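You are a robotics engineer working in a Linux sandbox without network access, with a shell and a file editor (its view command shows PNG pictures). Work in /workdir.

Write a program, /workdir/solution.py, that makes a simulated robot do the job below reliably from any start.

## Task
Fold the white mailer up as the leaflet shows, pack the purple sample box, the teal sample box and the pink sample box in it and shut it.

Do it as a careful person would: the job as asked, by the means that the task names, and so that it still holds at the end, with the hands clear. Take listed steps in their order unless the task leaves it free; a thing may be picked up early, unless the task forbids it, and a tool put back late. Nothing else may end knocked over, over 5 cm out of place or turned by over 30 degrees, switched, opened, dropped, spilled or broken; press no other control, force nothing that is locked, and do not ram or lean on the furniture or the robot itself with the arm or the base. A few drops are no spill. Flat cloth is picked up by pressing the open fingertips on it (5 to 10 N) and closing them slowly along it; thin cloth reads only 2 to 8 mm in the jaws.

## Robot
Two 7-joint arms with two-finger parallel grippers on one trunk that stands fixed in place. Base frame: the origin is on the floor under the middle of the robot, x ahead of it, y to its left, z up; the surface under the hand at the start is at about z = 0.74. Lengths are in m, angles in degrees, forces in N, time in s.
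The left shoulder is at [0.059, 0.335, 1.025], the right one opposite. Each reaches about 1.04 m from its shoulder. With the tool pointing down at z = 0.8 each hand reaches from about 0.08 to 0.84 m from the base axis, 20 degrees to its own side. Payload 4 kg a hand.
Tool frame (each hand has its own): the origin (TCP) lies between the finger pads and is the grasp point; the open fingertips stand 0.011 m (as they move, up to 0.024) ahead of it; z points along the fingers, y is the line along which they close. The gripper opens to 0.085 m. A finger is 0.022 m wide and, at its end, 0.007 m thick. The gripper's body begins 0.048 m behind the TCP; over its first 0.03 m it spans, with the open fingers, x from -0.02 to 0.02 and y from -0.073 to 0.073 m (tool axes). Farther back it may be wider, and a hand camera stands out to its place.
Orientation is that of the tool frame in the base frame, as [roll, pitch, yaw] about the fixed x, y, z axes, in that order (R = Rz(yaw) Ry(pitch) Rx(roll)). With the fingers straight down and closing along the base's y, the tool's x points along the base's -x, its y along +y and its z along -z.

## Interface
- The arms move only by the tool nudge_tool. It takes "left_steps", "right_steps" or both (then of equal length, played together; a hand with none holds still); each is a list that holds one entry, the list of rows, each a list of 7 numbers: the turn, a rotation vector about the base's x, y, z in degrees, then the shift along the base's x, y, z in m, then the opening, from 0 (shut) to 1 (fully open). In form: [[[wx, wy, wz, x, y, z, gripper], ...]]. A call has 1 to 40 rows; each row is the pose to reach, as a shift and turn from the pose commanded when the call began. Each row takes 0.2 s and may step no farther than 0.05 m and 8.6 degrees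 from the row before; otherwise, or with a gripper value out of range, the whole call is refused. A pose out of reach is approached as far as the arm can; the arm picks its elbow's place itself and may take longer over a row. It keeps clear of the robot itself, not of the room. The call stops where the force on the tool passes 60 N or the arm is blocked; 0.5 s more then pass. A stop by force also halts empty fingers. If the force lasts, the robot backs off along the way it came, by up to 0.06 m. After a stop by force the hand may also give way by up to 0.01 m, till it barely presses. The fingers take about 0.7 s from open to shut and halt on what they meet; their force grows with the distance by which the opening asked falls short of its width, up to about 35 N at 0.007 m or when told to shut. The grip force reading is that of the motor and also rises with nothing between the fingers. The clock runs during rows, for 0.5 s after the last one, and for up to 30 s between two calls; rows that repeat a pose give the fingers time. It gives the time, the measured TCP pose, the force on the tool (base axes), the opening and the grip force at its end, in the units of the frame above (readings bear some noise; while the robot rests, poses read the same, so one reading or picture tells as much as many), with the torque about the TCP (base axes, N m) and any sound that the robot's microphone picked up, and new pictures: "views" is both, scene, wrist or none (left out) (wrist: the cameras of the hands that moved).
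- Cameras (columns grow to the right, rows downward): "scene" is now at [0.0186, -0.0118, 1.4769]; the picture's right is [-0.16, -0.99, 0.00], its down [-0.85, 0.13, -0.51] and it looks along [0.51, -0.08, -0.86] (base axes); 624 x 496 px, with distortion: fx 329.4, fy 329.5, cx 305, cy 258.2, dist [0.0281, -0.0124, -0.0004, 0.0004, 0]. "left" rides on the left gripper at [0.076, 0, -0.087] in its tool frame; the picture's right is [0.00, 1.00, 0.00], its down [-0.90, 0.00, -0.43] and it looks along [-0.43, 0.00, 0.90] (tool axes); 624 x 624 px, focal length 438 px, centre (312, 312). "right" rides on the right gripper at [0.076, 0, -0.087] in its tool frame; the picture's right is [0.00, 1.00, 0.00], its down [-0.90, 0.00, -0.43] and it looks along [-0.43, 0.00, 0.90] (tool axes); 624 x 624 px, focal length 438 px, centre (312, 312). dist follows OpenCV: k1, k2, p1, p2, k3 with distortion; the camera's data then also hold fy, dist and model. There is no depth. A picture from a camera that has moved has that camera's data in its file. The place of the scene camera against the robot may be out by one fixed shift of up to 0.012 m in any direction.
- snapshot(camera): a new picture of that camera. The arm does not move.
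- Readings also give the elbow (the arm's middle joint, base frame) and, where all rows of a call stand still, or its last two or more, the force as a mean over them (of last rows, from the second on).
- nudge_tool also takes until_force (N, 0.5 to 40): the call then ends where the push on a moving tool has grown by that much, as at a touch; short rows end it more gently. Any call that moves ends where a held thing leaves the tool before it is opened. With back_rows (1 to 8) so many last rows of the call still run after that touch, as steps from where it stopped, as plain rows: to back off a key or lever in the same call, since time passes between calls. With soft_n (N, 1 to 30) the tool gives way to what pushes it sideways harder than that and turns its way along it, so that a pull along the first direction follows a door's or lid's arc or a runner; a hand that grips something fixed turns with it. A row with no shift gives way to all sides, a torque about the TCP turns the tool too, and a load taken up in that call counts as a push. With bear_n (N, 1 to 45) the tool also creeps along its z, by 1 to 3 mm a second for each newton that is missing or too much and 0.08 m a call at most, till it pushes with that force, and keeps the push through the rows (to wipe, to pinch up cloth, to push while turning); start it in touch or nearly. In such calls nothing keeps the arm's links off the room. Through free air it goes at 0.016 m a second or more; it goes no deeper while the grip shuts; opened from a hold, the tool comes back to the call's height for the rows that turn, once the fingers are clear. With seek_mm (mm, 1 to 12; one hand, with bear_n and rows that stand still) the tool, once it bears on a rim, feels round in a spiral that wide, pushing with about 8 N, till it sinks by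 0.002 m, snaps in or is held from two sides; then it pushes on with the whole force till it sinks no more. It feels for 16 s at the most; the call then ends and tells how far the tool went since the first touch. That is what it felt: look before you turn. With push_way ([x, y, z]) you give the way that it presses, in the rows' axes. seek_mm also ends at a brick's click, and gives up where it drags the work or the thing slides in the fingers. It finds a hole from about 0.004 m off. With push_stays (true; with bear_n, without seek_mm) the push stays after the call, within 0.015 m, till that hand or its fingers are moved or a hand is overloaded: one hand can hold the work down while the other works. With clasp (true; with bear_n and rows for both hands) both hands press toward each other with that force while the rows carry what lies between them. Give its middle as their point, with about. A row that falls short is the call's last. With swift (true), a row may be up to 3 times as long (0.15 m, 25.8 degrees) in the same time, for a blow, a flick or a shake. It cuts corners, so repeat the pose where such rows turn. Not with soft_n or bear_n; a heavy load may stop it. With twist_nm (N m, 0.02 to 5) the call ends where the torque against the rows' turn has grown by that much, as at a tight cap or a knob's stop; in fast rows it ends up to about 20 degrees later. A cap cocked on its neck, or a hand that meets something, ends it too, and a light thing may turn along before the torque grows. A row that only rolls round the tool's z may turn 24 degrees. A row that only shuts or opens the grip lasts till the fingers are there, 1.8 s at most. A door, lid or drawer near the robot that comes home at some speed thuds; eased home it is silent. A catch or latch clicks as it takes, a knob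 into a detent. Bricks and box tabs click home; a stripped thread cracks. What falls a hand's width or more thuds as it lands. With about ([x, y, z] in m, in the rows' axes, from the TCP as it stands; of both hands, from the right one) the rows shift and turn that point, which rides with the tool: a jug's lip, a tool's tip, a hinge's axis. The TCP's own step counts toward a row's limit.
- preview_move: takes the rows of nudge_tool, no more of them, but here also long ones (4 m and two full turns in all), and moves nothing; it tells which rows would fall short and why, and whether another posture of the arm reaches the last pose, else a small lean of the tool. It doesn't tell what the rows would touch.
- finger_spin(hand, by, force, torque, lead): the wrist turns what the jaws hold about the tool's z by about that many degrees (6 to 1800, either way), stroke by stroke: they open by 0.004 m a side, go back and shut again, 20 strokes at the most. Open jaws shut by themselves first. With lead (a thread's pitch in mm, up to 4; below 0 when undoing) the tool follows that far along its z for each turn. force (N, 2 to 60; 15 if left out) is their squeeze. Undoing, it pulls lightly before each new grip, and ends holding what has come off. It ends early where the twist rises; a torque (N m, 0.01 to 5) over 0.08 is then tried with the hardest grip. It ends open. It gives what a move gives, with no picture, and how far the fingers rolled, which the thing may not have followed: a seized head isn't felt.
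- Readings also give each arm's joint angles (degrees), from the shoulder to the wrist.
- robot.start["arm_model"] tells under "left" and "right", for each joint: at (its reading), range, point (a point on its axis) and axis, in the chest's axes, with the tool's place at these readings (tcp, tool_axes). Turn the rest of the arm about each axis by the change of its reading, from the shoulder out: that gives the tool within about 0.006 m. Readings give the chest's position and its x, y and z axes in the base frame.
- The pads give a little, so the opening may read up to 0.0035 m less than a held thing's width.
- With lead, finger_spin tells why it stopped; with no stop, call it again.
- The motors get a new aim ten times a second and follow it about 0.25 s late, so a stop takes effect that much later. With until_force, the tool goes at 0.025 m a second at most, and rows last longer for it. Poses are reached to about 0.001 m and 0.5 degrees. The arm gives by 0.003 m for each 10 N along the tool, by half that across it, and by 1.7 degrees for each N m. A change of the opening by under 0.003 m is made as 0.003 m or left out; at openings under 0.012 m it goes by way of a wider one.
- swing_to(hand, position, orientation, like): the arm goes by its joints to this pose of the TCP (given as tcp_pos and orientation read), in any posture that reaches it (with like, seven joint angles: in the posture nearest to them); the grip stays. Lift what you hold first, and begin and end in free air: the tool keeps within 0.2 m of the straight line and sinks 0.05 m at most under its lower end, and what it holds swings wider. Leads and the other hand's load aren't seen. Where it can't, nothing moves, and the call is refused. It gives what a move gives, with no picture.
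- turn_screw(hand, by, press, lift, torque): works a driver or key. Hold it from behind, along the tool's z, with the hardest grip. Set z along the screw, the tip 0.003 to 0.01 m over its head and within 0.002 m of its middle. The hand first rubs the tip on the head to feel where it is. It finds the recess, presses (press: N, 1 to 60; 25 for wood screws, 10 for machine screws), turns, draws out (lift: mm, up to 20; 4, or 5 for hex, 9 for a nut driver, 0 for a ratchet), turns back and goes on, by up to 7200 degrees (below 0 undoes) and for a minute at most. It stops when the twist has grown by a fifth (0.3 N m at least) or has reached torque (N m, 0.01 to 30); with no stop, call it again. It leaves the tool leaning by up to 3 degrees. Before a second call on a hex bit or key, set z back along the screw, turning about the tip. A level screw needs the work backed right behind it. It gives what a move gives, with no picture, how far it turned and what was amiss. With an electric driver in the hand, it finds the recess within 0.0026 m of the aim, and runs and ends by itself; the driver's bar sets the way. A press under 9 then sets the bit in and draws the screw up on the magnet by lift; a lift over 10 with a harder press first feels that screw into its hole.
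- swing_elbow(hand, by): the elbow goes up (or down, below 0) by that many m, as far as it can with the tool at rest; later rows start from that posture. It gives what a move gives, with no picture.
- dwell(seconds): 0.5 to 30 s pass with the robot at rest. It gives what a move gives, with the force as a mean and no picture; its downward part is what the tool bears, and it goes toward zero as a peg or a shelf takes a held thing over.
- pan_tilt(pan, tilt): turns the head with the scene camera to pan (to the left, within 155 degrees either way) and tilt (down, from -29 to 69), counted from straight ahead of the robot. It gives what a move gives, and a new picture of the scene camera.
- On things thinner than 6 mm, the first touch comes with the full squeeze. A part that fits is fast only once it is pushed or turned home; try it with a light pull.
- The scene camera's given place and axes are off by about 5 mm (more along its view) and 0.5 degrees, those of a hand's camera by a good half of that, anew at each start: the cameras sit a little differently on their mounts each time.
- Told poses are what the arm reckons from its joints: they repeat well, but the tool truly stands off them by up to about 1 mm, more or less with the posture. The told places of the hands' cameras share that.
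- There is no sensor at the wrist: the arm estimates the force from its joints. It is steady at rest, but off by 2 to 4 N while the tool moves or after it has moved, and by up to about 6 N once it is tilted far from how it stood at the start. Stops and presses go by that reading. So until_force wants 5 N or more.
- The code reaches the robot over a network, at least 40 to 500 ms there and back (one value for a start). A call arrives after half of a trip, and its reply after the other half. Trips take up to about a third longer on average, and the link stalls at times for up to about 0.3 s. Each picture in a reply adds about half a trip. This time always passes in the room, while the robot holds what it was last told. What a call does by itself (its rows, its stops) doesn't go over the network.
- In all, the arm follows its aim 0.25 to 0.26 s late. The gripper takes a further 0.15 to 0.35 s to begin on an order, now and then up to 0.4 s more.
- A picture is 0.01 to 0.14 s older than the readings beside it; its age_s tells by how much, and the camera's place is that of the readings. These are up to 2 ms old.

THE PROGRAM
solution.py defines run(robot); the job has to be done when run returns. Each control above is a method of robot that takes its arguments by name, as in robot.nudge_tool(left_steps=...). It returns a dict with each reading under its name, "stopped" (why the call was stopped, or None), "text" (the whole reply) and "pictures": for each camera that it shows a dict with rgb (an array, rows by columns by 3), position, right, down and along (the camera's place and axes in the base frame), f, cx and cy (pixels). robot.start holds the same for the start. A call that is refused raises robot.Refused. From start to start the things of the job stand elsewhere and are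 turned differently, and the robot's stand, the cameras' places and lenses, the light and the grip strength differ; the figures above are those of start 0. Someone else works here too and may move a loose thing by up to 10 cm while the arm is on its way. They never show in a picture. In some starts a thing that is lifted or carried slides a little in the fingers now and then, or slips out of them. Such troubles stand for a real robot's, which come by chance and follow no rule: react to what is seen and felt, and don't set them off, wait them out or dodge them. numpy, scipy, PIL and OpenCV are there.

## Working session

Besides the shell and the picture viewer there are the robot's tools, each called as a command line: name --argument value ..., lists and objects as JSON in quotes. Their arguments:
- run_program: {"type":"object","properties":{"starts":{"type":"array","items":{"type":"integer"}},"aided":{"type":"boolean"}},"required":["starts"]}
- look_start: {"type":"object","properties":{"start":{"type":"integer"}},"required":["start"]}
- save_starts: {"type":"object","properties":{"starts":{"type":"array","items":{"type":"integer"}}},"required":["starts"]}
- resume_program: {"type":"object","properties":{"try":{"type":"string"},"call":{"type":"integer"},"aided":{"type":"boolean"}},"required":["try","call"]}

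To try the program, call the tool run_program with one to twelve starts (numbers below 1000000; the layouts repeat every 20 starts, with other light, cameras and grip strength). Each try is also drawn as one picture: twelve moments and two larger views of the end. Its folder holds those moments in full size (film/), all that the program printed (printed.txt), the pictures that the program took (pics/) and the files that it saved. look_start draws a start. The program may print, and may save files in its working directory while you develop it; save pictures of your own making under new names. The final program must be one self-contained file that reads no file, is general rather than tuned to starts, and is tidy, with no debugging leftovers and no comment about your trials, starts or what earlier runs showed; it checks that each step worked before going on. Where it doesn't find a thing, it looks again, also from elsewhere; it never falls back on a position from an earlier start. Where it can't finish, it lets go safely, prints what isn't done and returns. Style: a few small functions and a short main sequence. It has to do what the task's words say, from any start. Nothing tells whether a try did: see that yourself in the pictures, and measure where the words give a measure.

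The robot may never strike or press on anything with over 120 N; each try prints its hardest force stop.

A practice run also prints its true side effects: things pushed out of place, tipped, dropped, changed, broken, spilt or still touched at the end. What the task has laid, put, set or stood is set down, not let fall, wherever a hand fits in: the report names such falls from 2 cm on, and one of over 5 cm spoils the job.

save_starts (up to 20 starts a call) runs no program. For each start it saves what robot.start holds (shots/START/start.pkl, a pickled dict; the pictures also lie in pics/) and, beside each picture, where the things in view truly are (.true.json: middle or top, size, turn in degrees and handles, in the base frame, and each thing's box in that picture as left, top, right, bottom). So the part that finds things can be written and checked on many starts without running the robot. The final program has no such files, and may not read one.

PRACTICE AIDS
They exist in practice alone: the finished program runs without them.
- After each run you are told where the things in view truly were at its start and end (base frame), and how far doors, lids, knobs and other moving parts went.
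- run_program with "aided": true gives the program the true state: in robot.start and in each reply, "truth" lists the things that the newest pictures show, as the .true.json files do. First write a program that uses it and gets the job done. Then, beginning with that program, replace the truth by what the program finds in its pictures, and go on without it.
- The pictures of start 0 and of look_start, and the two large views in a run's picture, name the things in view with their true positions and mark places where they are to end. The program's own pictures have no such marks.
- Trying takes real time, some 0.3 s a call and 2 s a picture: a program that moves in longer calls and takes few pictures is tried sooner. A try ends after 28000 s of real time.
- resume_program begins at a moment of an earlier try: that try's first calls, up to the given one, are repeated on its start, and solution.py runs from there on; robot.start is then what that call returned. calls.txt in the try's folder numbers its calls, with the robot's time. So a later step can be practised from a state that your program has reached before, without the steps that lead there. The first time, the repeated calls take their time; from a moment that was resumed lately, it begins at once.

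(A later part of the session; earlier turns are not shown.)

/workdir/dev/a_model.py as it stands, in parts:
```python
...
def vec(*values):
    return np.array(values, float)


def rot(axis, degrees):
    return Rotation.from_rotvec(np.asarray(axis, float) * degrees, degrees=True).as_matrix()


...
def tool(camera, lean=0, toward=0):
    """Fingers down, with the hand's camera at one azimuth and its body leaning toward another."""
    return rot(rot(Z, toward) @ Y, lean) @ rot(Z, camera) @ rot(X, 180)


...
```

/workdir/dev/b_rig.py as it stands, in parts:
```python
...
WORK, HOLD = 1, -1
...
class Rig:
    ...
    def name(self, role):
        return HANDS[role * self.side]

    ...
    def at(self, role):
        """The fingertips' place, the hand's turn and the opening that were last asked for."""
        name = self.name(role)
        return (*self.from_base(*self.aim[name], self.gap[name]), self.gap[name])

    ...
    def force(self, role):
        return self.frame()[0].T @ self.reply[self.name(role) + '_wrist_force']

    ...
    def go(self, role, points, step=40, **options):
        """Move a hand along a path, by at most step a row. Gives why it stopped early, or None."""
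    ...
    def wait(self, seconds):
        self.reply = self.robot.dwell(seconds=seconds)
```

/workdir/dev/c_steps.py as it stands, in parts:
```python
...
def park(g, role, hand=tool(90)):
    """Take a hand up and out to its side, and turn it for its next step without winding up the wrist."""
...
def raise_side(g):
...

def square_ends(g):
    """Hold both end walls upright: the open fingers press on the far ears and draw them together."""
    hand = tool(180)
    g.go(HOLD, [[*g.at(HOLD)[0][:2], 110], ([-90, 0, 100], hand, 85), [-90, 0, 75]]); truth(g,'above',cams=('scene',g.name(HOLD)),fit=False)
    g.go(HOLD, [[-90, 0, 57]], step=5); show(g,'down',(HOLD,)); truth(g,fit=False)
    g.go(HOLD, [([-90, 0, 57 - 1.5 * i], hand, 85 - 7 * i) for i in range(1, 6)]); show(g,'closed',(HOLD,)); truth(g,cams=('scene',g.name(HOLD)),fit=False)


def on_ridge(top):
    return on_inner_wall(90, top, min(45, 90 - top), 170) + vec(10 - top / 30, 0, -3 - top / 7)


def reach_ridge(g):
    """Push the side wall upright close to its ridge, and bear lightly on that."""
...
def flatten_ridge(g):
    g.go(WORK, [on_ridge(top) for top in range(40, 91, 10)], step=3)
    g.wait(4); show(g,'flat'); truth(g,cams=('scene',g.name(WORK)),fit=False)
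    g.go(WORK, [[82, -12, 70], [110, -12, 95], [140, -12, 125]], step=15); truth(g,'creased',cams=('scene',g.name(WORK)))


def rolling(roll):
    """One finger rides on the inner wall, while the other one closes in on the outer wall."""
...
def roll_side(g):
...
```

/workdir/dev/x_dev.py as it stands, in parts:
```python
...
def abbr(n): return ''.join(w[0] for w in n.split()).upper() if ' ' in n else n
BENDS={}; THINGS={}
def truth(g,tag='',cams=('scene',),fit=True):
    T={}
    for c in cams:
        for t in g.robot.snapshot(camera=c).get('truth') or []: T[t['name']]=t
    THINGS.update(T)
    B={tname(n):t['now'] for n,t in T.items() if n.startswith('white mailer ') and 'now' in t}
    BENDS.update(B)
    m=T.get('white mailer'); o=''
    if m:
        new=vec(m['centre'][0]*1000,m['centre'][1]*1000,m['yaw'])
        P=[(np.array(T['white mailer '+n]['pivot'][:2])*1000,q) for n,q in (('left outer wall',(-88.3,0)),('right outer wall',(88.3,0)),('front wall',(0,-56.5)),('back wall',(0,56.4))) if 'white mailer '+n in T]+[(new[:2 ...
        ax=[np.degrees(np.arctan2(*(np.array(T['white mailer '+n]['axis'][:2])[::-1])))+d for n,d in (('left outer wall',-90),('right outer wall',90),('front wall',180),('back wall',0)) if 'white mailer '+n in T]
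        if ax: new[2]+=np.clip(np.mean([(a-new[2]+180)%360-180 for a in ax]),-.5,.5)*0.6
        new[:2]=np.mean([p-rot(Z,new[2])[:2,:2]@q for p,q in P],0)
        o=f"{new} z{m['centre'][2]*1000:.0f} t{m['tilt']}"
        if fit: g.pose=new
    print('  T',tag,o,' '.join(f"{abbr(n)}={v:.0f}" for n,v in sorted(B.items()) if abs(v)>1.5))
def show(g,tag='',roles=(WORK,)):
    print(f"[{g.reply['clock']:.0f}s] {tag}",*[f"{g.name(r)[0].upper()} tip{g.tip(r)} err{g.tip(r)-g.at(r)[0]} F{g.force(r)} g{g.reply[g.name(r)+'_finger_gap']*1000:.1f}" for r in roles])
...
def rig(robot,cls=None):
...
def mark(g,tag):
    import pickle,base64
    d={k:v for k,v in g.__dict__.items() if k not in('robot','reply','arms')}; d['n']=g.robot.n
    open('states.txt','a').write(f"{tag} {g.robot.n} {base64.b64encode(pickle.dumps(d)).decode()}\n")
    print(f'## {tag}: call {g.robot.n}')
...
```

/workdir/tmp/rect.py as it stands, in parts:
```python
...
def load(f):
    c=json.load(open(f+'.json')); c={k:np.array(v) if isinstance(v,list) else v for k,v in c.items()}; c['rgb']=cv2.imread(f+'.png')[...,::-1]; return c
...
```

```bash
cd /workdir && dev/res 034 shut-1 && cat > dev/e.py <<'EOF'
def run(robot):
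    g=rig(robot)
    W=('scene',g.name(WORK))
    g.go(WORK, [(*g.at(WORK)[:2], 14)]); 
    p=g.at(WORK)[0]
    g.go(WORK, [([p[0],20,30],tool(90,30,270))],step=6); 
    g.go(WORK, [(*g.at(WORK)[:2], 10.5)]); show(g,'slid'); truth(g,cams=W,fit=False); mark(g,'slid')
    for z in (22,16,12,8,3,-2):
        g.go(WORK, [[p[0],20,z]],step=4); show(g,'press'); truth(g,cams=W,fit=False)
        if g.force(WORK)[2]>25: break
    g.go(WORK, [[p[0],20,26]]);g.go(WORK, [(*g.at(WORK)[:2], 45)]); truth(g,cams=W,fit=False)
    g.go(WORK, [g.at(WORK)[0] + 70 * Z], step=20); truth(g,'up',cams=W,fit=False)
EOF
dev/mk dev/e.py
```

```text
shut-1 169
```

resume_program --try "034_start19" --call 169 --aided true

```text
start 19: the program ran to its end; ended at 381 s after 31 calls; force stops 0; side effects: mailer right front ear is still touched; mailer right back ear is still touched; mailer lid is still touched; mailer right dust is still touched; picture: runs/042_start19/film.png
truly, at the start (base frame, m): white mailer middle [0.503, 0.064, 0.741], turned -90.0 degrees; purple sample box middle [0.577, 0.346, 0.748], turned -86.0 degrees; white mailer inside top [0.507, 0.064, 0.743], turned -90.0 degrees; teal sample box middle [0.703, 0.358, 0.748], turned 169.0 degrees; pink sample box middle [0.738, -0.131, 0.748], turned 98.0 degrees; white mailer right front ear middle [0.415, -0.045, 0.741], turned to -0.0 degrees (shut 90.0, open 0.0); white mailer right outer wall middle [0.502, -0.056, 0.741], turned to -0.0 degrees (shut 90.0, open 0.0); white mailer right wall top middle [0.501, -0.091, 0.741], turned to 0.0 degrees (shut 90.0, open 0.0); white mailer right inner wall middle [0.501, -0.125, 0.741], turned to 0.0 degrees (shut 90.0, open 0.0); white mailer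 front wall middle [0.415, 0.065, 0.741], turned to 0.0 degrees (shut 90.0, open 0.0); white mailer right back ear middle [0.588, -0.046, 0.741], turned to 0.0 degrees (shut 90.0, open 0.0); roller bush middle [0.65, 0.57, 0.745], turned -90.0 degrees; white mailer back wall middle [0.591, 0.064, 0.741], turned to -0.0 degrees (shut 90.0, open 0.0); pinch roller middle [0.73, 0.53, 0.751], turned -90.0 degrees; roller bush middle [0.65, 0.63, 0.745], turned -90.0 degrees; white mailer left inner wall middle [0.504, 0.253, 0.741], turned to 0.0 degrees (shut 90.0, open 0.0)
truly, at the end (base frame, m): white mailer middle [0.517, 0.087, 0.745], turned -95.0 degrees; purple sample box middle [0.577, 0.346, 0.748], turned -86.0 degrees; white mailer inside top [0.521, 0.087, 0.746], turned -95.0 degrees; pink sample box middle [0.738, -0.131, 0.748], turned 98.0 degrees; white mailer left inner wall middle [0.525, 0.181, 0.815], turned to 68.2 degrees (shut 90.0, open 0.0); white mailer right back ear middle [0.541, -0.003, 0.771], turned to 85.7 degrees (shut 90.0, open 0.0); white mailer right front ear middle [0.478, -0.003, 0.771], turned to 72.1 degrees (shut 90.0, open 0.0); white mailer left lid wing middle [0.588, 0.178, 0.866], turned to 0.2 degrees (shut 90.0, open 0.0); white mailer left wall top middle [0.527, 0.211, 0.803], turned to 40.2 degrees (shut 90.0, open 0.0); white mailer right lid wing middle [0.572, -0.022, 0.859], turned to -1.4 degrees (shut 90.0, open 0.0); white mailer left back ear middle [0.555, 0.17, 0.777], turned to 87.4 degrees (shut 90.0, open 0.0); white mailer right outer wall middle [0.507, -0.032, 0.742], turned to 2.6 degrees (shut 90.0, open 0.0); white mailer left outer wall middle [0.526, 0.194, 0.774], turned to 53.1 degrees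 (shut 90.0, open 0.0); white mailer left front ear middle [0.494, 0.174, 0.777], turned to 88.2 degrees (shut 90.0, open 0.0); white mailer right wall top middle [0.504, -0.067, 0.742], turned to 0.8 degrees (shut 90.0, open 0.0); white mailer lid middle [0.579, 0.078, 0.862], turned to -8.2 degrees (shut 90.0, open 0.0)
truly, parts that move: white mailer right front ear turns from 90 (shut) to 0 (open) degrees: -0 at the start, -0 to 72.2 on the way, 72.1 at the end; white mailer right outer wall turns from 90 (shut) to 0 (open) degrees: -0 at the start, -0 to 4.3 on the way, 2.6 at the end; white mailer right wall top turns from 90 (shut) to 0 (open) degrees: 0 at the start, 0 to 0.8 on the way, 0.8 at the end; white mailer right inner wall turns from 90 (shut) to 0 (open) degrees: 0 at the start, 0 to 28 on the way, 28 at the end; white mailer front wall turns from 90 (shut) to 0 (open) degrees: 0 at the start, 0 to 91.4 on the way, 91.3 at the end; white mailer right back ear turns from 90 (shut) to 0 (open) degrees: 0 at the start, 0 to 85.7 on the way, 85.7 at the end; white mailer back wall turns from 90 (shut) to 0 (open) degrees: -0 at the start, -0 to 90.6 on the way, 90.6 at the end; white mailer left inner wall turns from 90 (shut) to 0 (open) degrees: 0 at the start, 0 to 116.6 on the way, 68.2 at the end
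  T start [514.6  85.8 -94. ] z741 t0 front=91 LBE=90 LFE=90 LI=111 LO=90 LT=69 RBE=84 RFE=72 RI=28 RO=4
[366s] slid L tip[85.4 20.7 29.9] err[ 0.1  0.7 -0.1] F[ 1.6 -1.5 -0.8] g10.9
  T  [515.7  86.1 -94.3] z742 t0 back=91 LBE=90 LFE=90 LI=116 LO=90 LT=61 RBE=85 RFE=72 RO=4
## slid: call 175
[368s] press L tip[85.2 20.9 22.6] err[-0.2  0.9  0.6] F[ 3.4 -1.4  1.3] g10.9
  T  [515.7  86.1 -94.3] z741 t0 back=90 LBE=90 LFE=90 LI=115 LO=90 LT=63 RBE=85 RFE=72 RO=4
[369s] press L tip[85.5 19.7 16.4] err[ 0.2 -0.3  0.4] F[ 1.8 -1.1  1.6] g10.4
  T  [515.7  86.1 -94.3] z741 t0 back=90 LBE=90 LFE=90 LI=115 LO=90 LT=63 RBE=85 RFE=72 RO=4
[371s] press L tip[85.6 19.8 12.2] err[ 0.2 -0.2  0.2] F[ 2.1 -1.3  1.7] g10.4
  T  [515.7  86.1 -94.3] z741 t0 back=90 LBE=90 LFE=90 LI=115 LO=90 LT=64 RBE=85 RFE=72 RO=4
[372s] press L tip[85.5 19.9 10.5] err[ 0.1 -0.1  2.5] F[ 2.5 -3.7  5.7] g10.9
  T  [515.6  86.2 -94.3] z741 t0 back=90 front=91 LBE=90 LFE=90 LI=113 LO=90 LT=66 RBE=85 RFE=72 RO=4
[374s] press L tip[85.3 20.   9.9] err[-0.  -0.   6.9] F[ 3.4 -4.5 13.1] g10.9
  T  [515.6  86.2 -94.3] z741 t0 back=90 front=91 LBE=90 LFE=90 LI=109 LO=90 LT=69 RBE=85 RFE=72 RO=4
[375s] press L tip[85.2 20.1  9.5] err[-0.1  0.1 11.5] F[ 4.8 -6.9 23.2] g10.9
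  T  [516.   86.2 -94.3] z741 t0 back=90 front=91 LBE=90 LFE=90 LI=109 LO=90 LT=69 RBE=85 RFE=72 RO=4
  T  [516.9  87.2 -94.7] z744 t2 back=91 LBE=89 LFE=90 LI=101 LO=88 LT=58 RBE=86 RFE=72 RO=4
  T up [517.   87.3 -94.7] z745 t2 LBE=87 LFE=88 LI=68 LO=53 LT=40 lid=-8 RBE=86 RFE=72 RO=3
```

```bash
cd /workdir && ls runs/041_start19/pics | head -40; ls runs/039_start19/pics | head -20; python3 - <<'EOF'
from PIL import Image
import glob
a=sorted(glob.glob('runs/039_start19/pics/*left.png'))
b=sorted(glob.glob('runs/041_start19/pics/*left.png'))
print(a[:3],b)
ims=[Image.open(a[0]),Image.open(a[2]),Image.open(b[-3]),Image.open(b[-1])]
W=Image.new('RGB',(1248,1248))
for i,m in enumerate(ims): W.paste(m,(624*(i%2),624*(i//2)))
W.save('tmp/v.png')
EOF
```

```text
205_left.json
205_left.png
206_scene.json
206_scene.png
209_scene.json
209_scene.png
210_left.json
210_left.png
212_scene.json
212_scene.png
213_left.json
213_left.png
215_scene.json
215_scene.png
216_left.json
216_left.png
218_scene.json
218_scene.png
219_left.json
219_left.png
221_scene.json
221_scene.png
222_left.json
222_left.png
224_scene.json
224_scene.png
225_left.json
225_left.png
227_scene.json
227_scene.png
228_left.json
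228_left.png
230_scene.json
230_scene.png
231_left.json
231_left.png
234_scene.json
234_scene.png
235_left.json
235_left.png
178_right.json
178_right.png
179_scene.json
179_scene.png
182_scene.json
182_scene.png
183_left.json
183_left.png
185_scene.json
185_scene.png
186_left.json
186_left.png
188_scene.json
188_scene.png
189_left.json
189_left.png
191_scene.json
191_scene.png
192_left.json
192_left.png
['runs/039_start19/pics/183_left.png', 'runs/039_start19/pics/186_left.png', 'runs/039_start19/pics/189_left.png'] ['runs/041_start19/pics/205_left.png', 'runs/041_start19/pics/210_left.png', 'runs/041_start19/pics/213_left.png', 'runs/041_start19/pics/216_left.png', 'runs/041_start19/pics/219_left.png', 'runs/041_start19/pics/222_left.png', 'runs/041_start19/pics/225_left.png', 'runs/041_start19/pics/228_left.png', 'runs/041_start19/pics/231_left.png', 'runs/041_start19/pics/235_left.png', 'runs/041_start19/pics/238_left.png']
```

View /workdir/tmp/v.png

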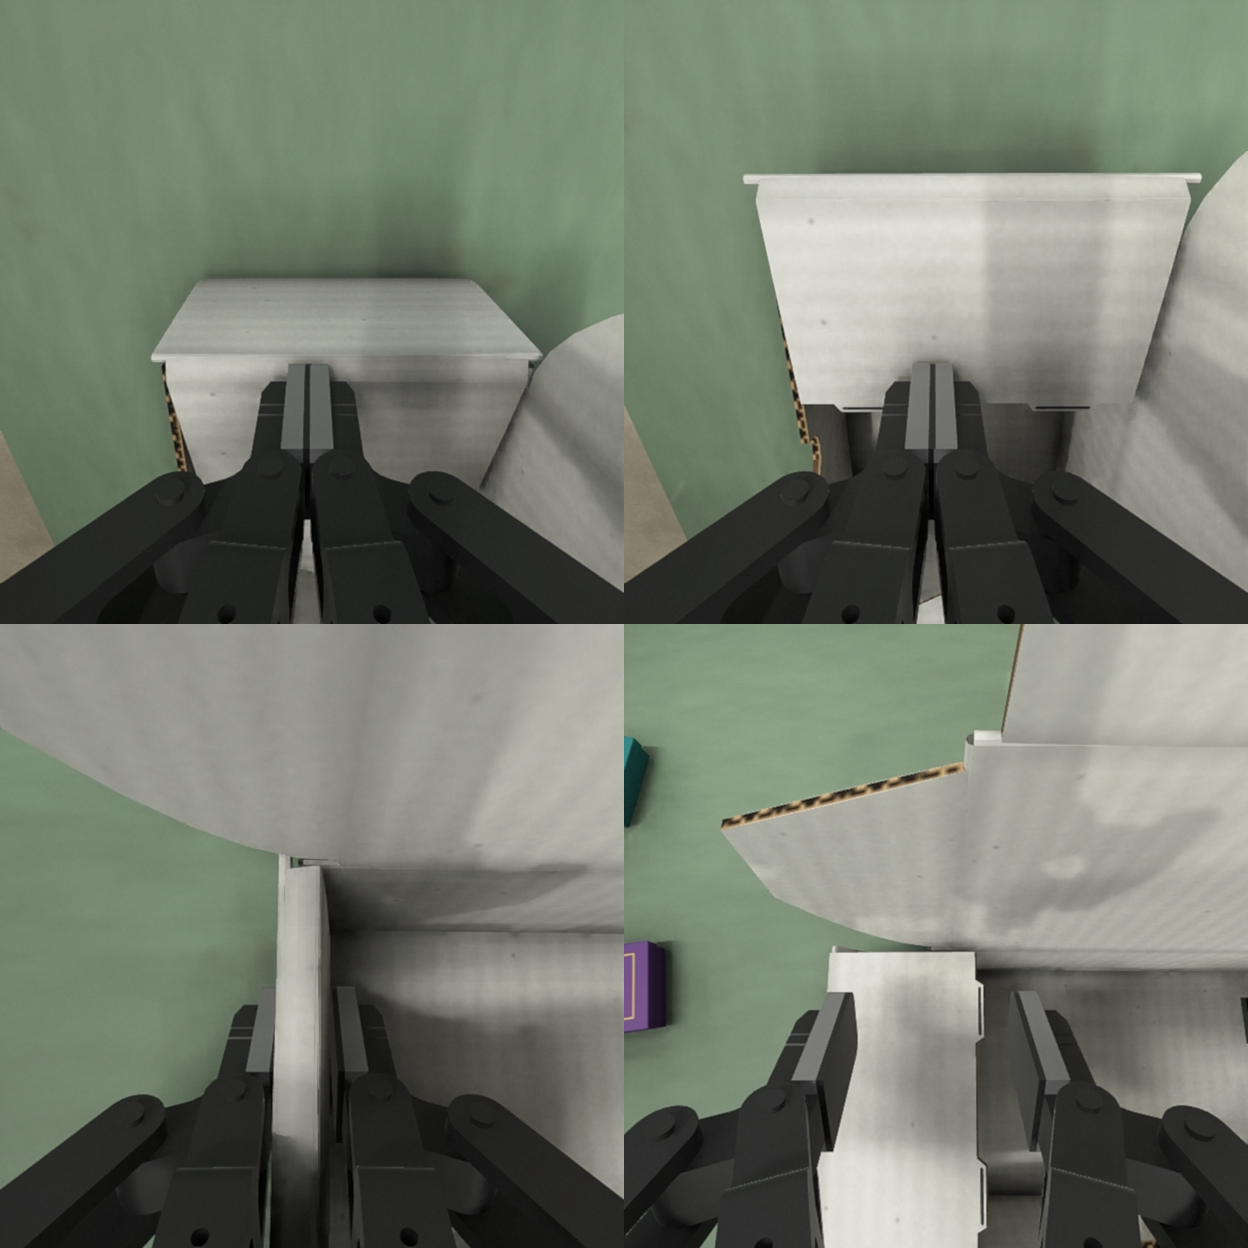

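```bash
cd /workdir && python3 - <<'EOF'
import json,glob
f=sorted(glob.glob('shots/19/pics/*scene.true.json'))[0]
d=json.load(open(f))
d=d if isinstance(d,list) else d.get('things',d)
for t in d:
    if 'mailer' in t['name'] and ('left' not in t['name']): print({k:v for k,v in t.items() if k not in('box',)})
EOF
grep -n "flat\|roll 1\|shut" -A1 runs/028_start19/printed.txt | cut -c1-190
```

```text
{'name': 'white mailer', 'centre': [0.503, 0.064, 0.741], 'size': [0.176, 0.113, 0.003], 'yaw': -90.0, 'tilt': 0, 'foot_top_z': [0.74, 0.743]}
{'name': 'white mailer inside', 'top': [0.507, 0.064, 0.743], 'size': [0.132, 0.086], 'yaw': -90.0}
{'name': 'white mailer right front ear', 'centre': [0.415, -0.045, 0.741], 'handles': [[0.419, -0.064, 0.741]], 'moves': 'turns', 'axis': [-1.0, 0.01, 0.0], 'pivot': [0.413, -0.02, 0.741], 'now': -0.0, 'shut_open': [90.0, 0.0]}
{'name': 'white mailer right outer wall', 'centre': [0.502, -0.056, 0.741], 'moves': 'turns', 'axis': [-1.0, 0.01, 0.0], 'pivot': [0.502, -0.024, 0.741], 'now': -0.0, 'shut_open': [90.0, 0.0]}
{'name': 'white mailer right wall top', 'centre': [0.501, -0.091, 0.741], 'moves': 'turns', 'axis': [-1.0, 0.01, 0.0], 'pivot': [0.501, -0.087, 0.741], 'now': 0.0, 'shut_open': [90.0, 0.0]}
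{'name': 'white mailer right inner wall', 'centre': [0.501, -0.125, 0.741], 'handles': [[0.501, -0.148, 0.741]], 'moves': 'turns', 'axis': [-1.0, 0.01, 0.0], 'pivot': [0.501, -0.094, 0.741], 'now': 0.0, 'shut_open': [90.0, 0.0]}
{'name': 'white mailer front wall', 'centre': [0.415, 0.065, 0.741], 'moves': 'turns', 'axis': [0.01, 1.0, 0.0], 'pivot': [0.446, 0.065, 0.741], 'now': 0.0, 'shut_open': [90.0, 0.0]}
{'name': 'white mailer right back ear', 'centre': [0.588, -0.046, 0.741], 'handles': [[0.584, -0.066, 0.741]], 'moves': 'turns', 'axis': [-1.0, 0.01, 0.0], 'pivot': [0.591, -0.021, 0.741], 'now': 0.0, 'shut_open': [90.0, 0.0]}
{'name': 'white mailer back wall', 'centre': [0.591, 0.064, 0.741], 'moves': 'turns', 'axis': [-0.01, -1.0, 0.0], 'pivot': [0.559, 0.064, 0.741], 'now': -0.0, 'shut_open': [90.0, 0.0]}
16:[276s] roll 118 R tip[ 71.7 -11.5  55.2] err[-0.4 -0.4  2.4] F[-0.1 -0.9  2.8] g49.6
17-  T  [510.9  64.1 -90.7] z741 t0 front=92 LBE=76 LFE=78 RBE=90 RFE=90 RI=102 RO=89 RT=9
18:[279s] roll 152 R tip[ 74.9 -12.6  33.4] err[-0.3 -0.7  0.9] F[-1.3 -0.7  2.3] g29.1
19-  T  [510.9  64.1 -90.7] z741 t0 front=92 LBE=76 LFE=78 RBE=90 RFE=90 RI=137 RO=90 RT=11
20:[282s] roll 180 R tip[ 82.  -12.1  27.7] err[-2.9 -0.1  7.9] F[-2.  -3.1 13.2] g14.7
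21-  T  [511.1  64.1 -90.7] z741 t0 front=92 LBE=76 LFE=78 RBE=90 RFE=90 RI=128 RO=90 RT=44
22:[286s] shut R tip[ 84.9 -12.3  25.4] err[ 0.  -0.3  5.6] F[-0.4 -2.2 10.1] g9.1
23-  T  [511.1  64.1 -90.7] z741 t0 front=91 LBE=76 LFE=78 RBE=90 RFE=90 RI=121 RO=90 RT=58
24:## shut1: call 136
```

```bash
cd /workdir && dev/res 034 walls && cat > dev/e.py <<'EOF'
def run(robot):
    g=rig(robot)
    W=('scene',g.name(WORK))
    g.go(HOLD,[(*g.at(HOLD)[:2],57)]); show(g,'J eased',(HOLD,)); truth(g,cams=('scene','left','right'),fit=False)
    g.go(WORK, [on_ridge(top) for top in range(40, 91, 10)], step=3)
    g.wait(4); show(g,'flat'); truth(g,cams=('scene','left','right'),fit=False)
    g.go(WORK, [[82, -12, 70], [110, -12, 95], [140, -12, 125]], step=15); truth(g,'creased',cams=W); mark(g,'creased')
    first = rolling(72)
    g.go(WORK, [(first[0] + vec(10, 0, 40), *first[1:])])
    for rolls in (range(72, 97, 3), range(99, 121, 3), range(124, 153, 4), range(156, 181, 3)):
        g.go(WORK, [rolling(roll) for roll in rolls]); show(g,f'roll {rolls[-1]}'); truth(g,cams=W,fit=False)
    g.go(WORK, [(*g.at(WORK)[:2], 0)]); g.wait(1); show(g,'shut'); truth(g,cams=W,fit=False); mark(g,'shut')
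    g.go(WORK, [(*g.at(WORK)[:2], 12.5)]); show(g,'eased'); truth(g,cams=W,fit=False)
    g.go(WORK, [(*g.at(WORK)[:2], 30)]); truth(g,'open',cams=W,fit=False)
EOF
dev/mk dev/e.py
```

```text
walls 145
```

resume_program --try "034_start19" --call 145 --aided true

```text
start 19: the program ran to its end; ended at 369 s after 36 calls; force stops 0; side effects: mailer right front ear is still touched; mailer right back ear is still touched; mailer left inner is still touched; mailer right dust is still touched; picture: runs/043_start19/film.png
truly, at the start (base frame, m): white mailer middle [0.503, 0.064, 0.741], turned -90.0 degrees; purple sample box middle [0.577, 0.346, 0.748], turned -86.0 degrees; white mailer inside top [0.507, 0.064, 0.743], turned -90.0 degrees; teal sample box middle [0.703, 0.358, 0.748], turned 169.0 degrees; pink sample box middle [0.738, -0.131, 0.748], turned 98.0 degrees; white mailer right front ear middle [0.415, -0.045, 0.741], turned to -0.0 degrees (shut 90.0, open 0.0); white mailer right outer wall middle [0.502, -0.056, 0.741], turned to -0.0 degrees (shut 90.0, open 0.0); white mailer right wall top middle [0.501, -0.091, 0.741], turned to 0.0 degrees (shut 90.0, open 0.0); white mailer right inner wall middle [0.501, -0.125, 0.741], turned to 0.0 degrees (shut 90.0, open 0.0); white mailer front wall middle [0.415, 0.065, 0.741], turned to 0.0 degrees (shut 90.0, open 0.0); white mailer right back ear middle [0.588, -0.046, 0.741], turned to 0.0 degrees (shut 90.0, open 0.0); roller bush middle [0.65, 0.57, 0.745], turned -90.0 degrees; white mailer back wall middle [0.591, 0.064, 0.741], turned to -0.0 degrees (shut 90.0, open 0.0); pinch roller middle [0.73, 0.53, 0.751], turned -90.0 degrees; roller bush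 middle [0.65, 0.63, 0.745], turned -90.0 degrees; white mailer left inner wall middle [0.504, 0.253, 0.741], turned to 0.0 degrees (shut 90.0, open 0.0)
truly, at the end (base frame, m): white mailer middle [0.515, 0.086, 0.741], turned -94.0 degrees; purple sample box middle [0.577, 0.346, 0.748], turned -86.0 degrees; white mailer inside top [0.519, 0.086, 0.743], turned -94.0 degrees; pink sample box middle [0.738, -0.131, 0.748], turned 98.0 degrees; white mailer left front ear middle [0.49, 0.173, 0.771], turned to 89.5 degrees (shut 90.0, open 0.0); white mailer left inner wall middle [0.52, 0.162, 0.777], turned to 102.5 degrees (shut 90.0, open 0.0); white mailer left outer wall middle [0.521, 0.175, 0.773], turned to 89.1 degrees (shut 90.0, open 0.0); white mailer left wall top middle [0.521, 0.172, 0.806], turned to 64.1 degrees (shut 90.0, open 0.0); white mailer left back ear middle [0.553, 0.169, 0.772], turned to 89.4 degrees (shut 90.0, open 0.0); white mailer right back ear middle [0.541, -0.003, 0.772], turned to 83.8 degrees (shut 90.0, open 0.0); white mailer right front ear middle [0.477, -0.004, 0.771], turned to 71.7 degrees (shut 90.0, open 0.0); white mailer right lid wing middle [0.573, -0.018, 0.859], turned to -1.7 degrees (shut 90.0, open 0.0); white mailer right outer wall middle [0.507, -0.033, 0.744], turned to 4.2 degrees (shut 90.0, open 0.0); white mailer front wall middle [0.459, 0.09, 0.773], turned to 91.4 degrees (shut 90.0, open 0.0); white mailer right wall top middle [0.505, -0.068, 0.746], turned to 0.8 degrees (shut 90.0, open 0.0); white mailer right inner wall middle [0.503, -0.097, 0.764], turned to 27.9 degrees (shut 90.0, open 0.0)
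truly, parts that move: white mailer right front ear turns from 90 (shut) to 0 (open) degrees: -0 at the start, -0 to 71.7 on the way, 71.7 at the end; white mailer right outer wall turns from 90 (shut) to 0 (open) degrees: -0 at the start, -0 to 4.3 on the way, 4.2 at the end; white mailer right wall top turns from 90 (shut) to 0 (open) degrees: 0 at the start, 0 to 0.9 on the way, 0.8 at the end; white mailer right inner wall turns from 90 (shut) to 0 (open) degrees: 0 at the start, 0 to 28 on the way, 27.9 at the end; white mailer front wall turns from 90 (shut) to 0 (open) degrees: 0 at the start, 0 to 91.9 on the way, 91.4 at the end; white mailer right back ear turns from 90 (shut) to 0 (open) degrees: 0 at the start, 0 to 83.8 on the way, 83.8 at the end; white mailer back wall turns from 90 (shut) to 0 (open) degrees: -0 at the start, -0 to 88.9 on the way, 88.9 at the end; white mailer left inner wall turns from 90 (shut) to 0 (open) degrees: 0 at the start, 0 to 110.8 on the way, 102.5 at the end
  T start [514.  86. -94.] z741 t0 LBE=94 LFE=94 LI=70 LO=90 LT=19 RBE=83 RFE=71
[332s] J eased R tip[-89.    2.9  59.3] err[1.2 2.8 9.8] F[ 0.2 -1.1 14.1] g59.2
  T  [514.  86. -94.] z741 t0 LBE=92 LFE=93 LI=70 LO=90 LT=19 RBE=83 RFE=71 RO=3 RW=-2
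[340s] flat L tip[ 79.1 -11.5  66.5] err[ 2.6  0.5 16.3] F[ 9.3 -9.5 31.9] g0.0
  T  [514.  86. -94.] z741 t0 LBE=90 LFE=90 LI=40 LO=90 LT=72 RBE=83 RFE=71 RO=4 RW=-2
  T creased [514.3  86.  -94. ] z741 t0 back=89 front=92 LI=40 LT=40 RBE=83 RFE=71 RI=28 RO=3 RW=-2
## creased: call 158
[350s] roll 96 L tip[ 99.9 -10.   71.5] err[-0.  -0.1 -0.1] F[ 1.4 -1.5  0.3] g69.6
  T  [514.7  86.  -94. ] z741 t0 LBE=87 LFE=89 LI=48 LO=66 LT=50 RBE=83 RFE=71 RI=28 RO=2 RW=-2
[353s] roll 120 L tip[ 69.8 -10.1  45.8] err[-0.3  0.4  0.2] F[ 0.9 -0.9 -0.6] g52.0
  T  [514.6  86.  -94. ] z742 t0 front=92 LBE=89 LFE=89 LI=59 LO=83 LT=60 RBE=83 RFE=71 RO=4 RW=-2
[356s] roll 152 L tip[ 75.4 -10.4  31.2] err[0.4 1.4 1.7] F[ 3.  -0.2  2.2] g29.6
  T  [514.6  86.  -94. ] z741 t0 front=91 LBE=90 LFE=90 LI=80 LO=90 LT=72 RBE=84 RFE=72 RO=4 RW=-2
[359s] roll 180 L tip[ 84.6 -11.1  25. ] err[-0.5  0.9  2.9] F[ 2.6 -1.9  5.5] g11.2
  T  [514.6  86.  -94. ] z741 t0 front=91 LBE=90 LFE=90 LI=108 LO=90 LT=70 RBE=84 RFE=72 RI=28 RO=4 RW=-2
[363s] shut L tip[ 85.4 -11.   24.7] err[0.3 1.  2.6] F[ 4.1 -1.8  6. ] g9.1
  T  [514.6  86.  -94. ] z741 t0 front=91 LBE=90 LFE=90 LI=111 LO=90 LT=69 RBE=84 RFE=72 RI=28 RO=4 RW=-2
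## shut: call 175
[366s] eased L tip[ 85.2 -11.9  21.9] err[ 0.1  0.1 -0.3] F[ 0.  -1.2  0. ] g12.5
  T  [515.1  86.  -94. ] z742 t0 front=91 LBE=90 LFE=90 LI=110 LO=90 LT=68 RBE=84 RFE=72 RI=28 RO=4 RW=-2
  T open [515.1  86.  -94. ] z741 t0 front=91 LBE=89 LFE=90 LI=102 LO=89 LT=64 RBE=84 RFE=72 RI=28 RO=4 RW=-2
```

```bash
cd /workdir && ls runs/043_start19/pics | grep png | head -12; python3 - <<'EOF'
from PIL import Image
import glob
a=sorted(glob.glob('runs/043_start19/pics/*right.png'))
b=sorted(glob.glob('runs/043_start19/pics/*scene.png'))
ims=[Image.open(a[1]),Image.open(b[1]).crop((200,100,440,340)).resize((624,624),Image.LANCZOS)]
W=Image.new('RGB',(1248,624))
for i,m in enumerate(ims): W.paste(m,(624*(i%2),624*(i//2)))
W.save('tmp/v.png')
EOF
```

```text
179_right.png
180_scene.png
182_scene.png
183_left.png
184_right.png
187_scene.png
188_left.png
189_right.png
191_scene.png
192_left.png
195_scene.png
196_left.png
```

View /workdir/tmp/v.png

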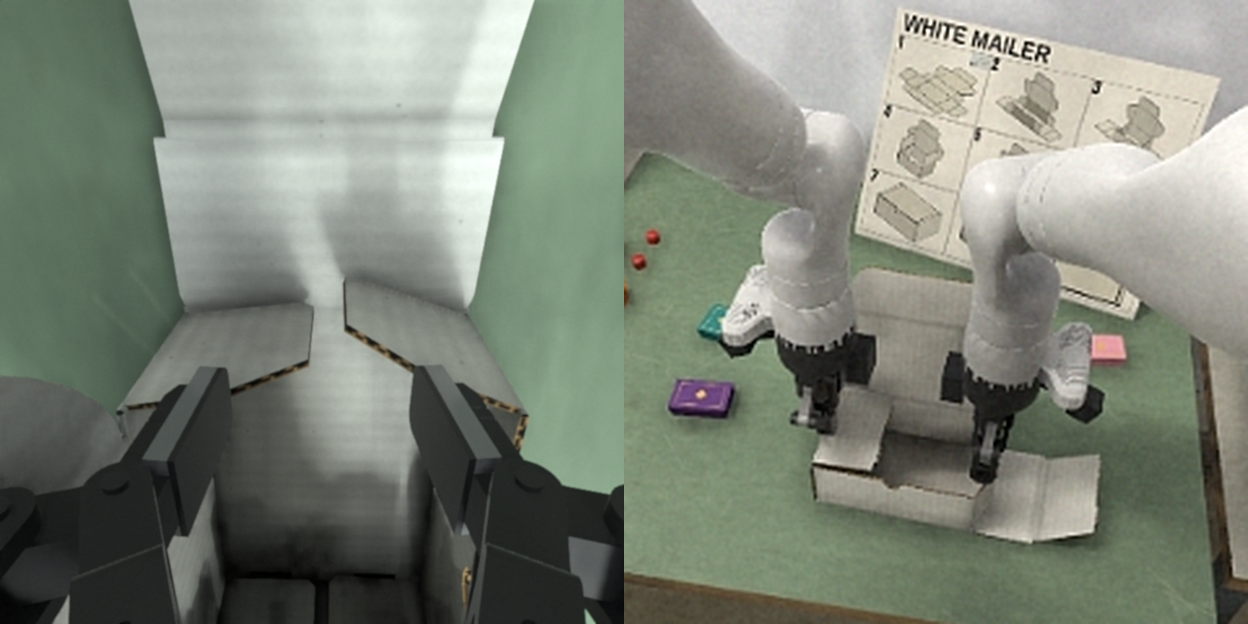

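```bash
cd /workdir && python3 - <<'EOF'
s=open('dev/x_dev.py').read()
s=s.replace("""    BENDS.update(B)
""","""    for n,t in T.items():
        if n.endswith(' ear') and n.split()[-2] not in B and 'white mailer' in T:
            a=np.array(t['axis']); a=a*np.sign(a[2]) if abs(a[2])>.3 else None
            if a is not None: B[n.split()[-2]]=np.degrees(np.arctan2(a[2],a@rot(Z,T['white mailer']['yaw'])[:,1]*(1 if 'back' in n else -1)))
    BENDS.update(B)
""")
s=s.replace("""f"{abbr(n)}={v:.0f}" for""","""f"{abbr(n)}={v:.{1 if n in('front','back') else 0}f}" for""")
open('dev/x_dev.py','w').write(s)
s=open('dev/c_steps.py').read()
old=s[s.index("def square_ends"):s.index("def on_ridge")]
new='''def square_ends(g):
    """Hold both end walls upright: the open fingers press on the far ears and draw them together."""
    hand = tool(180)
    g.go(HOLD, [[*g.at(HOLD)[0][:2], 110], ([-88, 0, 100], hand, 85), [-88, 0, 75]]); truth(g,'above',cams=('scene',g.name(HOLD)),fit=False)
    g.go(HOLD, [[-88, 0, 60]], step=4); show(g,'down',(HOLD,)); truth(g,cams=('scene',g.name(HOLD)),fit=False)
    g.go(HOLD, [([-88, 0, 60 - 0.9 * i], hand, 85 - 6 * i) for i in range(1, 5)]); show(g,'closed',(HOLD,)); truth(g,cams=('scene',g.name(HOLD)),fit=False)


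'''
s=s.replace(old,new)
old=s[s.index("    g.go(WORK, [(*g.at(WORK)[:2], 0)]); g.wait(1)"):]
new='''    g.go(WORK, [(*g.at(WORK)[:2], 0)]); show(g,'shut'); truth(g,cams=('scene',g.name(WORK)),fit=False); mark(g,f'shut{g.side}')
    g.go(WORK, [(*g.at(WORK)[:2], 13)]); show(g,'eased'); truth(g,cams=('scene',g.name(WORK)),fit=False)
    g.go(WORK, [(*g.at(WORK)[:2], 0)]); show(g,'shut'); truth(g,cams=('scene',g.name(WORK)),fit=False)
    g.go(WORK, [(*g.at(WORK)[:2], 13)]); show(g,'eased'); truth(g,cams=('scene',g.name(WORK)),fit=False)
    g.go(WORK, [(*g.at(WORK)[:2], 45)]); truth(g,'open',cams=('scene',g.name(WORK)),fit=False)
    g.go(WORK, [g.at(WORK)[0] + 60 * Z], step=20); truth(g,'up',cams=('scene',g.name(WORK)),fit=False)


def seat_tabs(g):
    g.go(WORK, [([82, -10, 85], tool(60, 5, 270), 0), [82, -10, 70]])
    g.go(WORK, [[82, -10, 52]], step=4); show(g,'seated'); truth(g,cams=('scene',g.name(WORK)),fit=False)
    g.go(WORK, [[82, -10, 100]])
'''
s=s.replace(old,new)
open('dev/c_steps.py','w').write(s)
EOF
dev/res 034 raised1 && cat > dev/e.py <<'EOF'
def run(robot):
    g=rig(robot)
    reach_ridge(g); mark(g,'ridge'); square_ends(g); mark(g,'walls'); flatten_ridge(g); mark(g,'creased')
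    roll_side(g); mark(g,'rolled'); seat_tabs(g); mark(g,'side1')
    g.go(HOLD,[g.at(HOLD)[0]+30*Z]); park(g,HOLD); park(g,WORK); truth(g,'free',cams=('scene','left','right')); mark(g,'free1')
EOF
dev/mk dev/e.py
```

```text
raised1 115
```

resume_program --try "034_start19" --call 115 --aided true

```text
start 19: the program ran to its end; ended at 338 s after 63 calls; force stops 0; side effects: none; picture: runs/044_start19/film.png
truly, at the start (base frame, m): white mailer middle [0.503, 0.064, 0.741], turned -90.0 degrees; purple sample box middle [0.577, 0.346, 0.748], turned -86.0 degrees; white mailer inside top [0.507, 0.064, 0.743], turned -90.0 degrees; teal sample box middle [0.703, 0.358, 0.748], turned 169.0 degrees; pink sample box middle [0.738, -0.131, 0.748], turned 98.0 degrees; white mailer right front ear middle [0.415, -0.045, 0.741], turned to -0.0 degrees (shut 90.0, open 0.0); white mailer right outer wall middle [0.502, -0.056, 0.741], turned to -0.0 degrees (shut 90.0, open 0.0); white mailer right wall top middle [0.501, -0.091, 0.741], turned to 0.0 degrees (shut 90.0, open 0.0); white mailer right inner wall middle [0.501, -0.125, 0.741], turned to 0.0 degrees (shut 90.0, open 0.0); white mailer front wall middle [0.415, 0.065, 0.741], turned to 0.0 degrees (shut 90.0, open 0.0); white mailer right back ear middle [0.588, -0.046, 0.741], turned to 0.0 degrees (shut 90.0, open 0.0); roller bush middle [0.65, 0.57, 0.745], turned -90.0 degrees; white mailer back wall middle [0.591, 0.064, 0.741], turned to -0.0 degrees (shut 90.0, open 0.0); pinch roller middle [0.73, 0.53, 0.751], turned -90.0 degrees; roller bush middle [0.65, 0.63, 0.745], turned -90.0 degrees; white mailer left inner wall middle [0.504, 0.253, 0.741], turned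 to 0.0 degrees (shut 90.0, open 0.0)
truly, at the end (base frame, m): white mailer middle [0.512, 0.064, 0.741], turned -93.0 degrees; purple sample box middle [0.577, 0.346, 0.748], turned -86.0 degrees; white mailer inside top [0.516, 0.064, 0.743], turned -93.0 degrees; teal sample box middle [0.703, 0.358, 0.748], turned 169.0 degrees; pink sample box middle [0.738, -0.131, 0.748], turned 98.0 degrees; white mailer right lid wing middle [0.569, -0.039, 0.86], turned to 0.1 degrees (shut 90.0, open 0.0); white mailer left lid wing middle [0.58, 0.161, 0.86], turned to -0.8 degrees (shut 90.0, open 0.0); white mailer right wall top middle [0.508, -0.021, 0.804], turned to 92.9 degrees (shut 90.0, open 0.0); white mailer left inner wall middle [0.522, 0.253, 0.742], turned to 0.2 degrees (shut 90.0, open 0.0); white mailer left wall top middle [0.52, 0.219, 0.742], turned to -0.2 degrees (shut 90.0, open 0.0); white mailer right outer wall middle [0.507, -0.024, 0.773], turned to 89.6 degrees (shut 90.0, open 0.0); white mailer left front ear middle [0.485, 0.152, 0.772], turned to 86.0 degrees (shut 90.0, open 0.0); white mailer right inner wall middle [0.508, -0.017, 0.773], turned to 86.5 degrees (shut 90.0, open 0.0); white mailer left back ear middle [0.549, 0.149, 0.773], turned to 85.6 degrees (shut 90.0, open 0.0); white mailer right back ear middle [0.54, -0.023, 0.773], turned to 89.5 degrees (shut 90.0, open 0.0); white mailer left outer wall middle [0.518, 0.184, 0.742], turned to 0.1 degrees (shut 90.0, open 0.0)
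truly, parts that move: white mailer right front ear turns from 90 (shut) to 0 (open) degrees: -0 at the start, -3.9 to 148.1 on the way, 89.5 at the end; white mailer right outer wall turns from 90 (shut) to 0 (open) degrees: -0 at the start, -0.4 to 92.4 on the way, 89.6 at the end; white mailer right wall top turns from 90 (shut) to 0 (open) degrees: 0 at the start, -0.2 to 94.5 on the way, 92.9 at the end; white mailer right inner wall turns from 90 (shut) to 0 (open) degrees: 0 at the start, 0 to 109.2 on the way, 86.5 at the end; white mailer front wall turns from 90 (shut) to 0 (open) degrees: 0 at the start, 0 to 136.7 on the way, 88.7 at the end; white mailer right back ear turns from 90 (shut) to 0 (open) degrees: 0 at the start, -2.1 to 148.1 on the way, 89.5 at the end; white mailer back wall turns from 90 (shut) to 0 (open) degrees: -0 at the start, -0 to 92.4 on the way, 87.7 at the end; white mailer left inner wall turns from 90 (shut) to 0 (open) degrees: 0 at the start, -0.2 to 0.2 on the way, 0.2 at the end
128
[290s] flat R tip[ 78.  -10.8  64.8] err[ 1.5  1.2 14.6] F[ 8.9 -7.7 27. ] g0.0
  T  [511.3  63.3 -92.2] z741 t0 back=87.7 front=88.3 LBE=86 LFE=87 RBE=95 RFE=95 RI=40 RO=91 RT=94
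  T creased [511.4  63.4 -92.2] z741 t0 back=87.4 front=88.5 LBE=86 LFE=87 lid=-4 RI=40 RO=53 RT=55
## creased: call 135
[299s] roll 96 R tip[99.9 -9.9 71.2] err[-0.   0.  -0.4] F[ 0.5 -1.9  0.3] g70.4
  T  [511.3  63.3 -92.2] z741 t0 back=87.7 front=88.9 LBE=87 LFE=87 RBE=87 RFE=86 RI=43 RO=58 RT=61
[302s] roll 120 R tip[ 70.7 -10.3  45.1] err[ 0.6  0.3 -0.5] F[-0.2 -2.6 -0.4] g51.2
  T  [511.4  63.5 -92.2] z742 t0 back=87.7 front=88.6 LBE=87 LFE=87 RBE=89 RFE=89 RI=52 RO=81 RT=69
[305s] roll 152 R tip[ 75.3 -11.2  29.5] err[0.4 0.6 0.1] F[ 0.2 -1.   3.1] g29.1
  T  [510.8  63.6 -92.2] z741 t0 back=87.6 front=88.6 LBE=87 LFE=87 RBE=89 RFE=89 RI=61 RO=89 RT=92
[308s] roll 180 R tip[ 81.1 -11.4  28. ] err[-4.   0.6  5.8] F[-2.  -5.3  8.8] g17.6
  T  [510.9  63.5 -92.2] z741 t0 back=87.7 front=88.6 LBE=87 LFE=87 RBE=89 RFE=89 RI=88 RO=89 RT=80
[310s] shut R tip[ 84.7 -11.1  28.3] err[-0.4  0.9  6.2] F[ 1.4 -2.1 14.8] g9.1
  T  [511.4  63.5 -92.2] z741 t0 back=87.7 front=88.6 LBE=86 LFE=87 RBE=90 RFE=90 RI=109 RO=90 RT=71
## shut1: call 151
[313s] eased R tip[ 85.1 -11.8  22.1] err[ 0.   0.2 -0.1] F[-0.8  0.4  0.2] g13.1
  T  [510.9  63.5 -92.2] z741 t0 back=87.7 front=88.7 LBE=86 LFE=86 RBE=90 RFE=90 RI=103 RO=90 RT=76
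[315s] shut R tip[ 84.9 -11.8  22.3] err[-0.2  0.2  0.1] F[-2.4 -0.3  0.8] g9.6
  T  [511.1  63.5 -92.2] z742 t0 back=87.7 front=88.7 LBE=86 LFE=86 RBE=90 RFE=90 RI=103 RO=90 RT=77
[317s] eased R tip[ 85.3 -11.8  22.1] err[ 0.1  0.2 -0.1] F[-1.9  0.   0.3] g13.1
  T  [511.1  63.2 -92.2] z741 t0 back=87.7 front=88.7 LBE=86 LFE=86 RBE=90 RFE=90 RI=102 RO=90 RT=78
  T open [511.   63.2 -92.2] z741 t0 back=87.6 front=88.7 LBE=86 LFE=86 RBE=90 RFE=90 RI=101 RO=90 RT=78
  T up [510.9  63.  -92.2] z741 t0 back=87.6 front=88.9 LBE=86 LFE=86 RBE=90 RFE=90 RI=101 RO=90 RT=78
## rolled: call 166
   ! 168 nudge_tool heard: click, click
[326s] seated R tip[ 80.8 -10.4  64.6] err[-1.2 -0.4 12.6] F[ 0.5 -6.4 23.3] g0.0
  T  [511.   63.  -92.2] z741 t0 back=87.7 front=88.9 LBE=86 LFE=86 RBE=90 RFE=90 RI=86 RO=90 RT=94
## side1: call 171
   ! 172 nudge_tool stopped in row 1 (left hand): the held thing left the tool; the commanded pose is now the measured one
  T free [512.   64.  -92.9] z741 t0 back=87.7 front=88.9 LBE=86 LFE=86 RBE=90 RFE=90 RI=86 RO=90 RT=93
## free1: call 178
```

```bash
cd /workdir && python3 - <<'EOF'
s=open('dev/c_steps.py').read()
old=s[s.index("    g.go(WORK, [(*g.at(WORK)[:2], 0)]); show(g,'shut'); truth(g,cams=('scene',g.name(WORK)),fit=False)\n"):s.index("    g.go(WORK, [(*g.at(WORK)[:2], 45)])")]
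s=s.replace(old,'')
open('dev/c_steps.py','w').write(s)
EOF
dev/res 044 free1 && cat > dev/e.py <<'EOF'
def run(robot):
    g=rig(robot)
    g.side=-1
    raise_side(g); mark(g,'raised2')
    reach_ridge(g); mark(g,'ridge'); flatten_ridge(g); mark(g,'creased')
    roll_side(g); mark(g,'rolled'); seat_tabs(g); mark(g,'side2')
    g.go(HOLD,[g.at(HOLD)[0]+30*Z]); park(g,HOLD); park(g,WORK); truth(g,'free',cams=('scene','left','right')); mark(g,'free2')
    g.side=1
    g.go(WORK,[([150,60,260],tool(90,40,270),0)]); g.robot.snapshot(camera='right')
    g.go(WORK,[([200,200,160],tool(100,60,280),0)]); g.robot.snapshot(camera='right')
EOF
dev/mk dev/e.py
```

```text
free1 178
```

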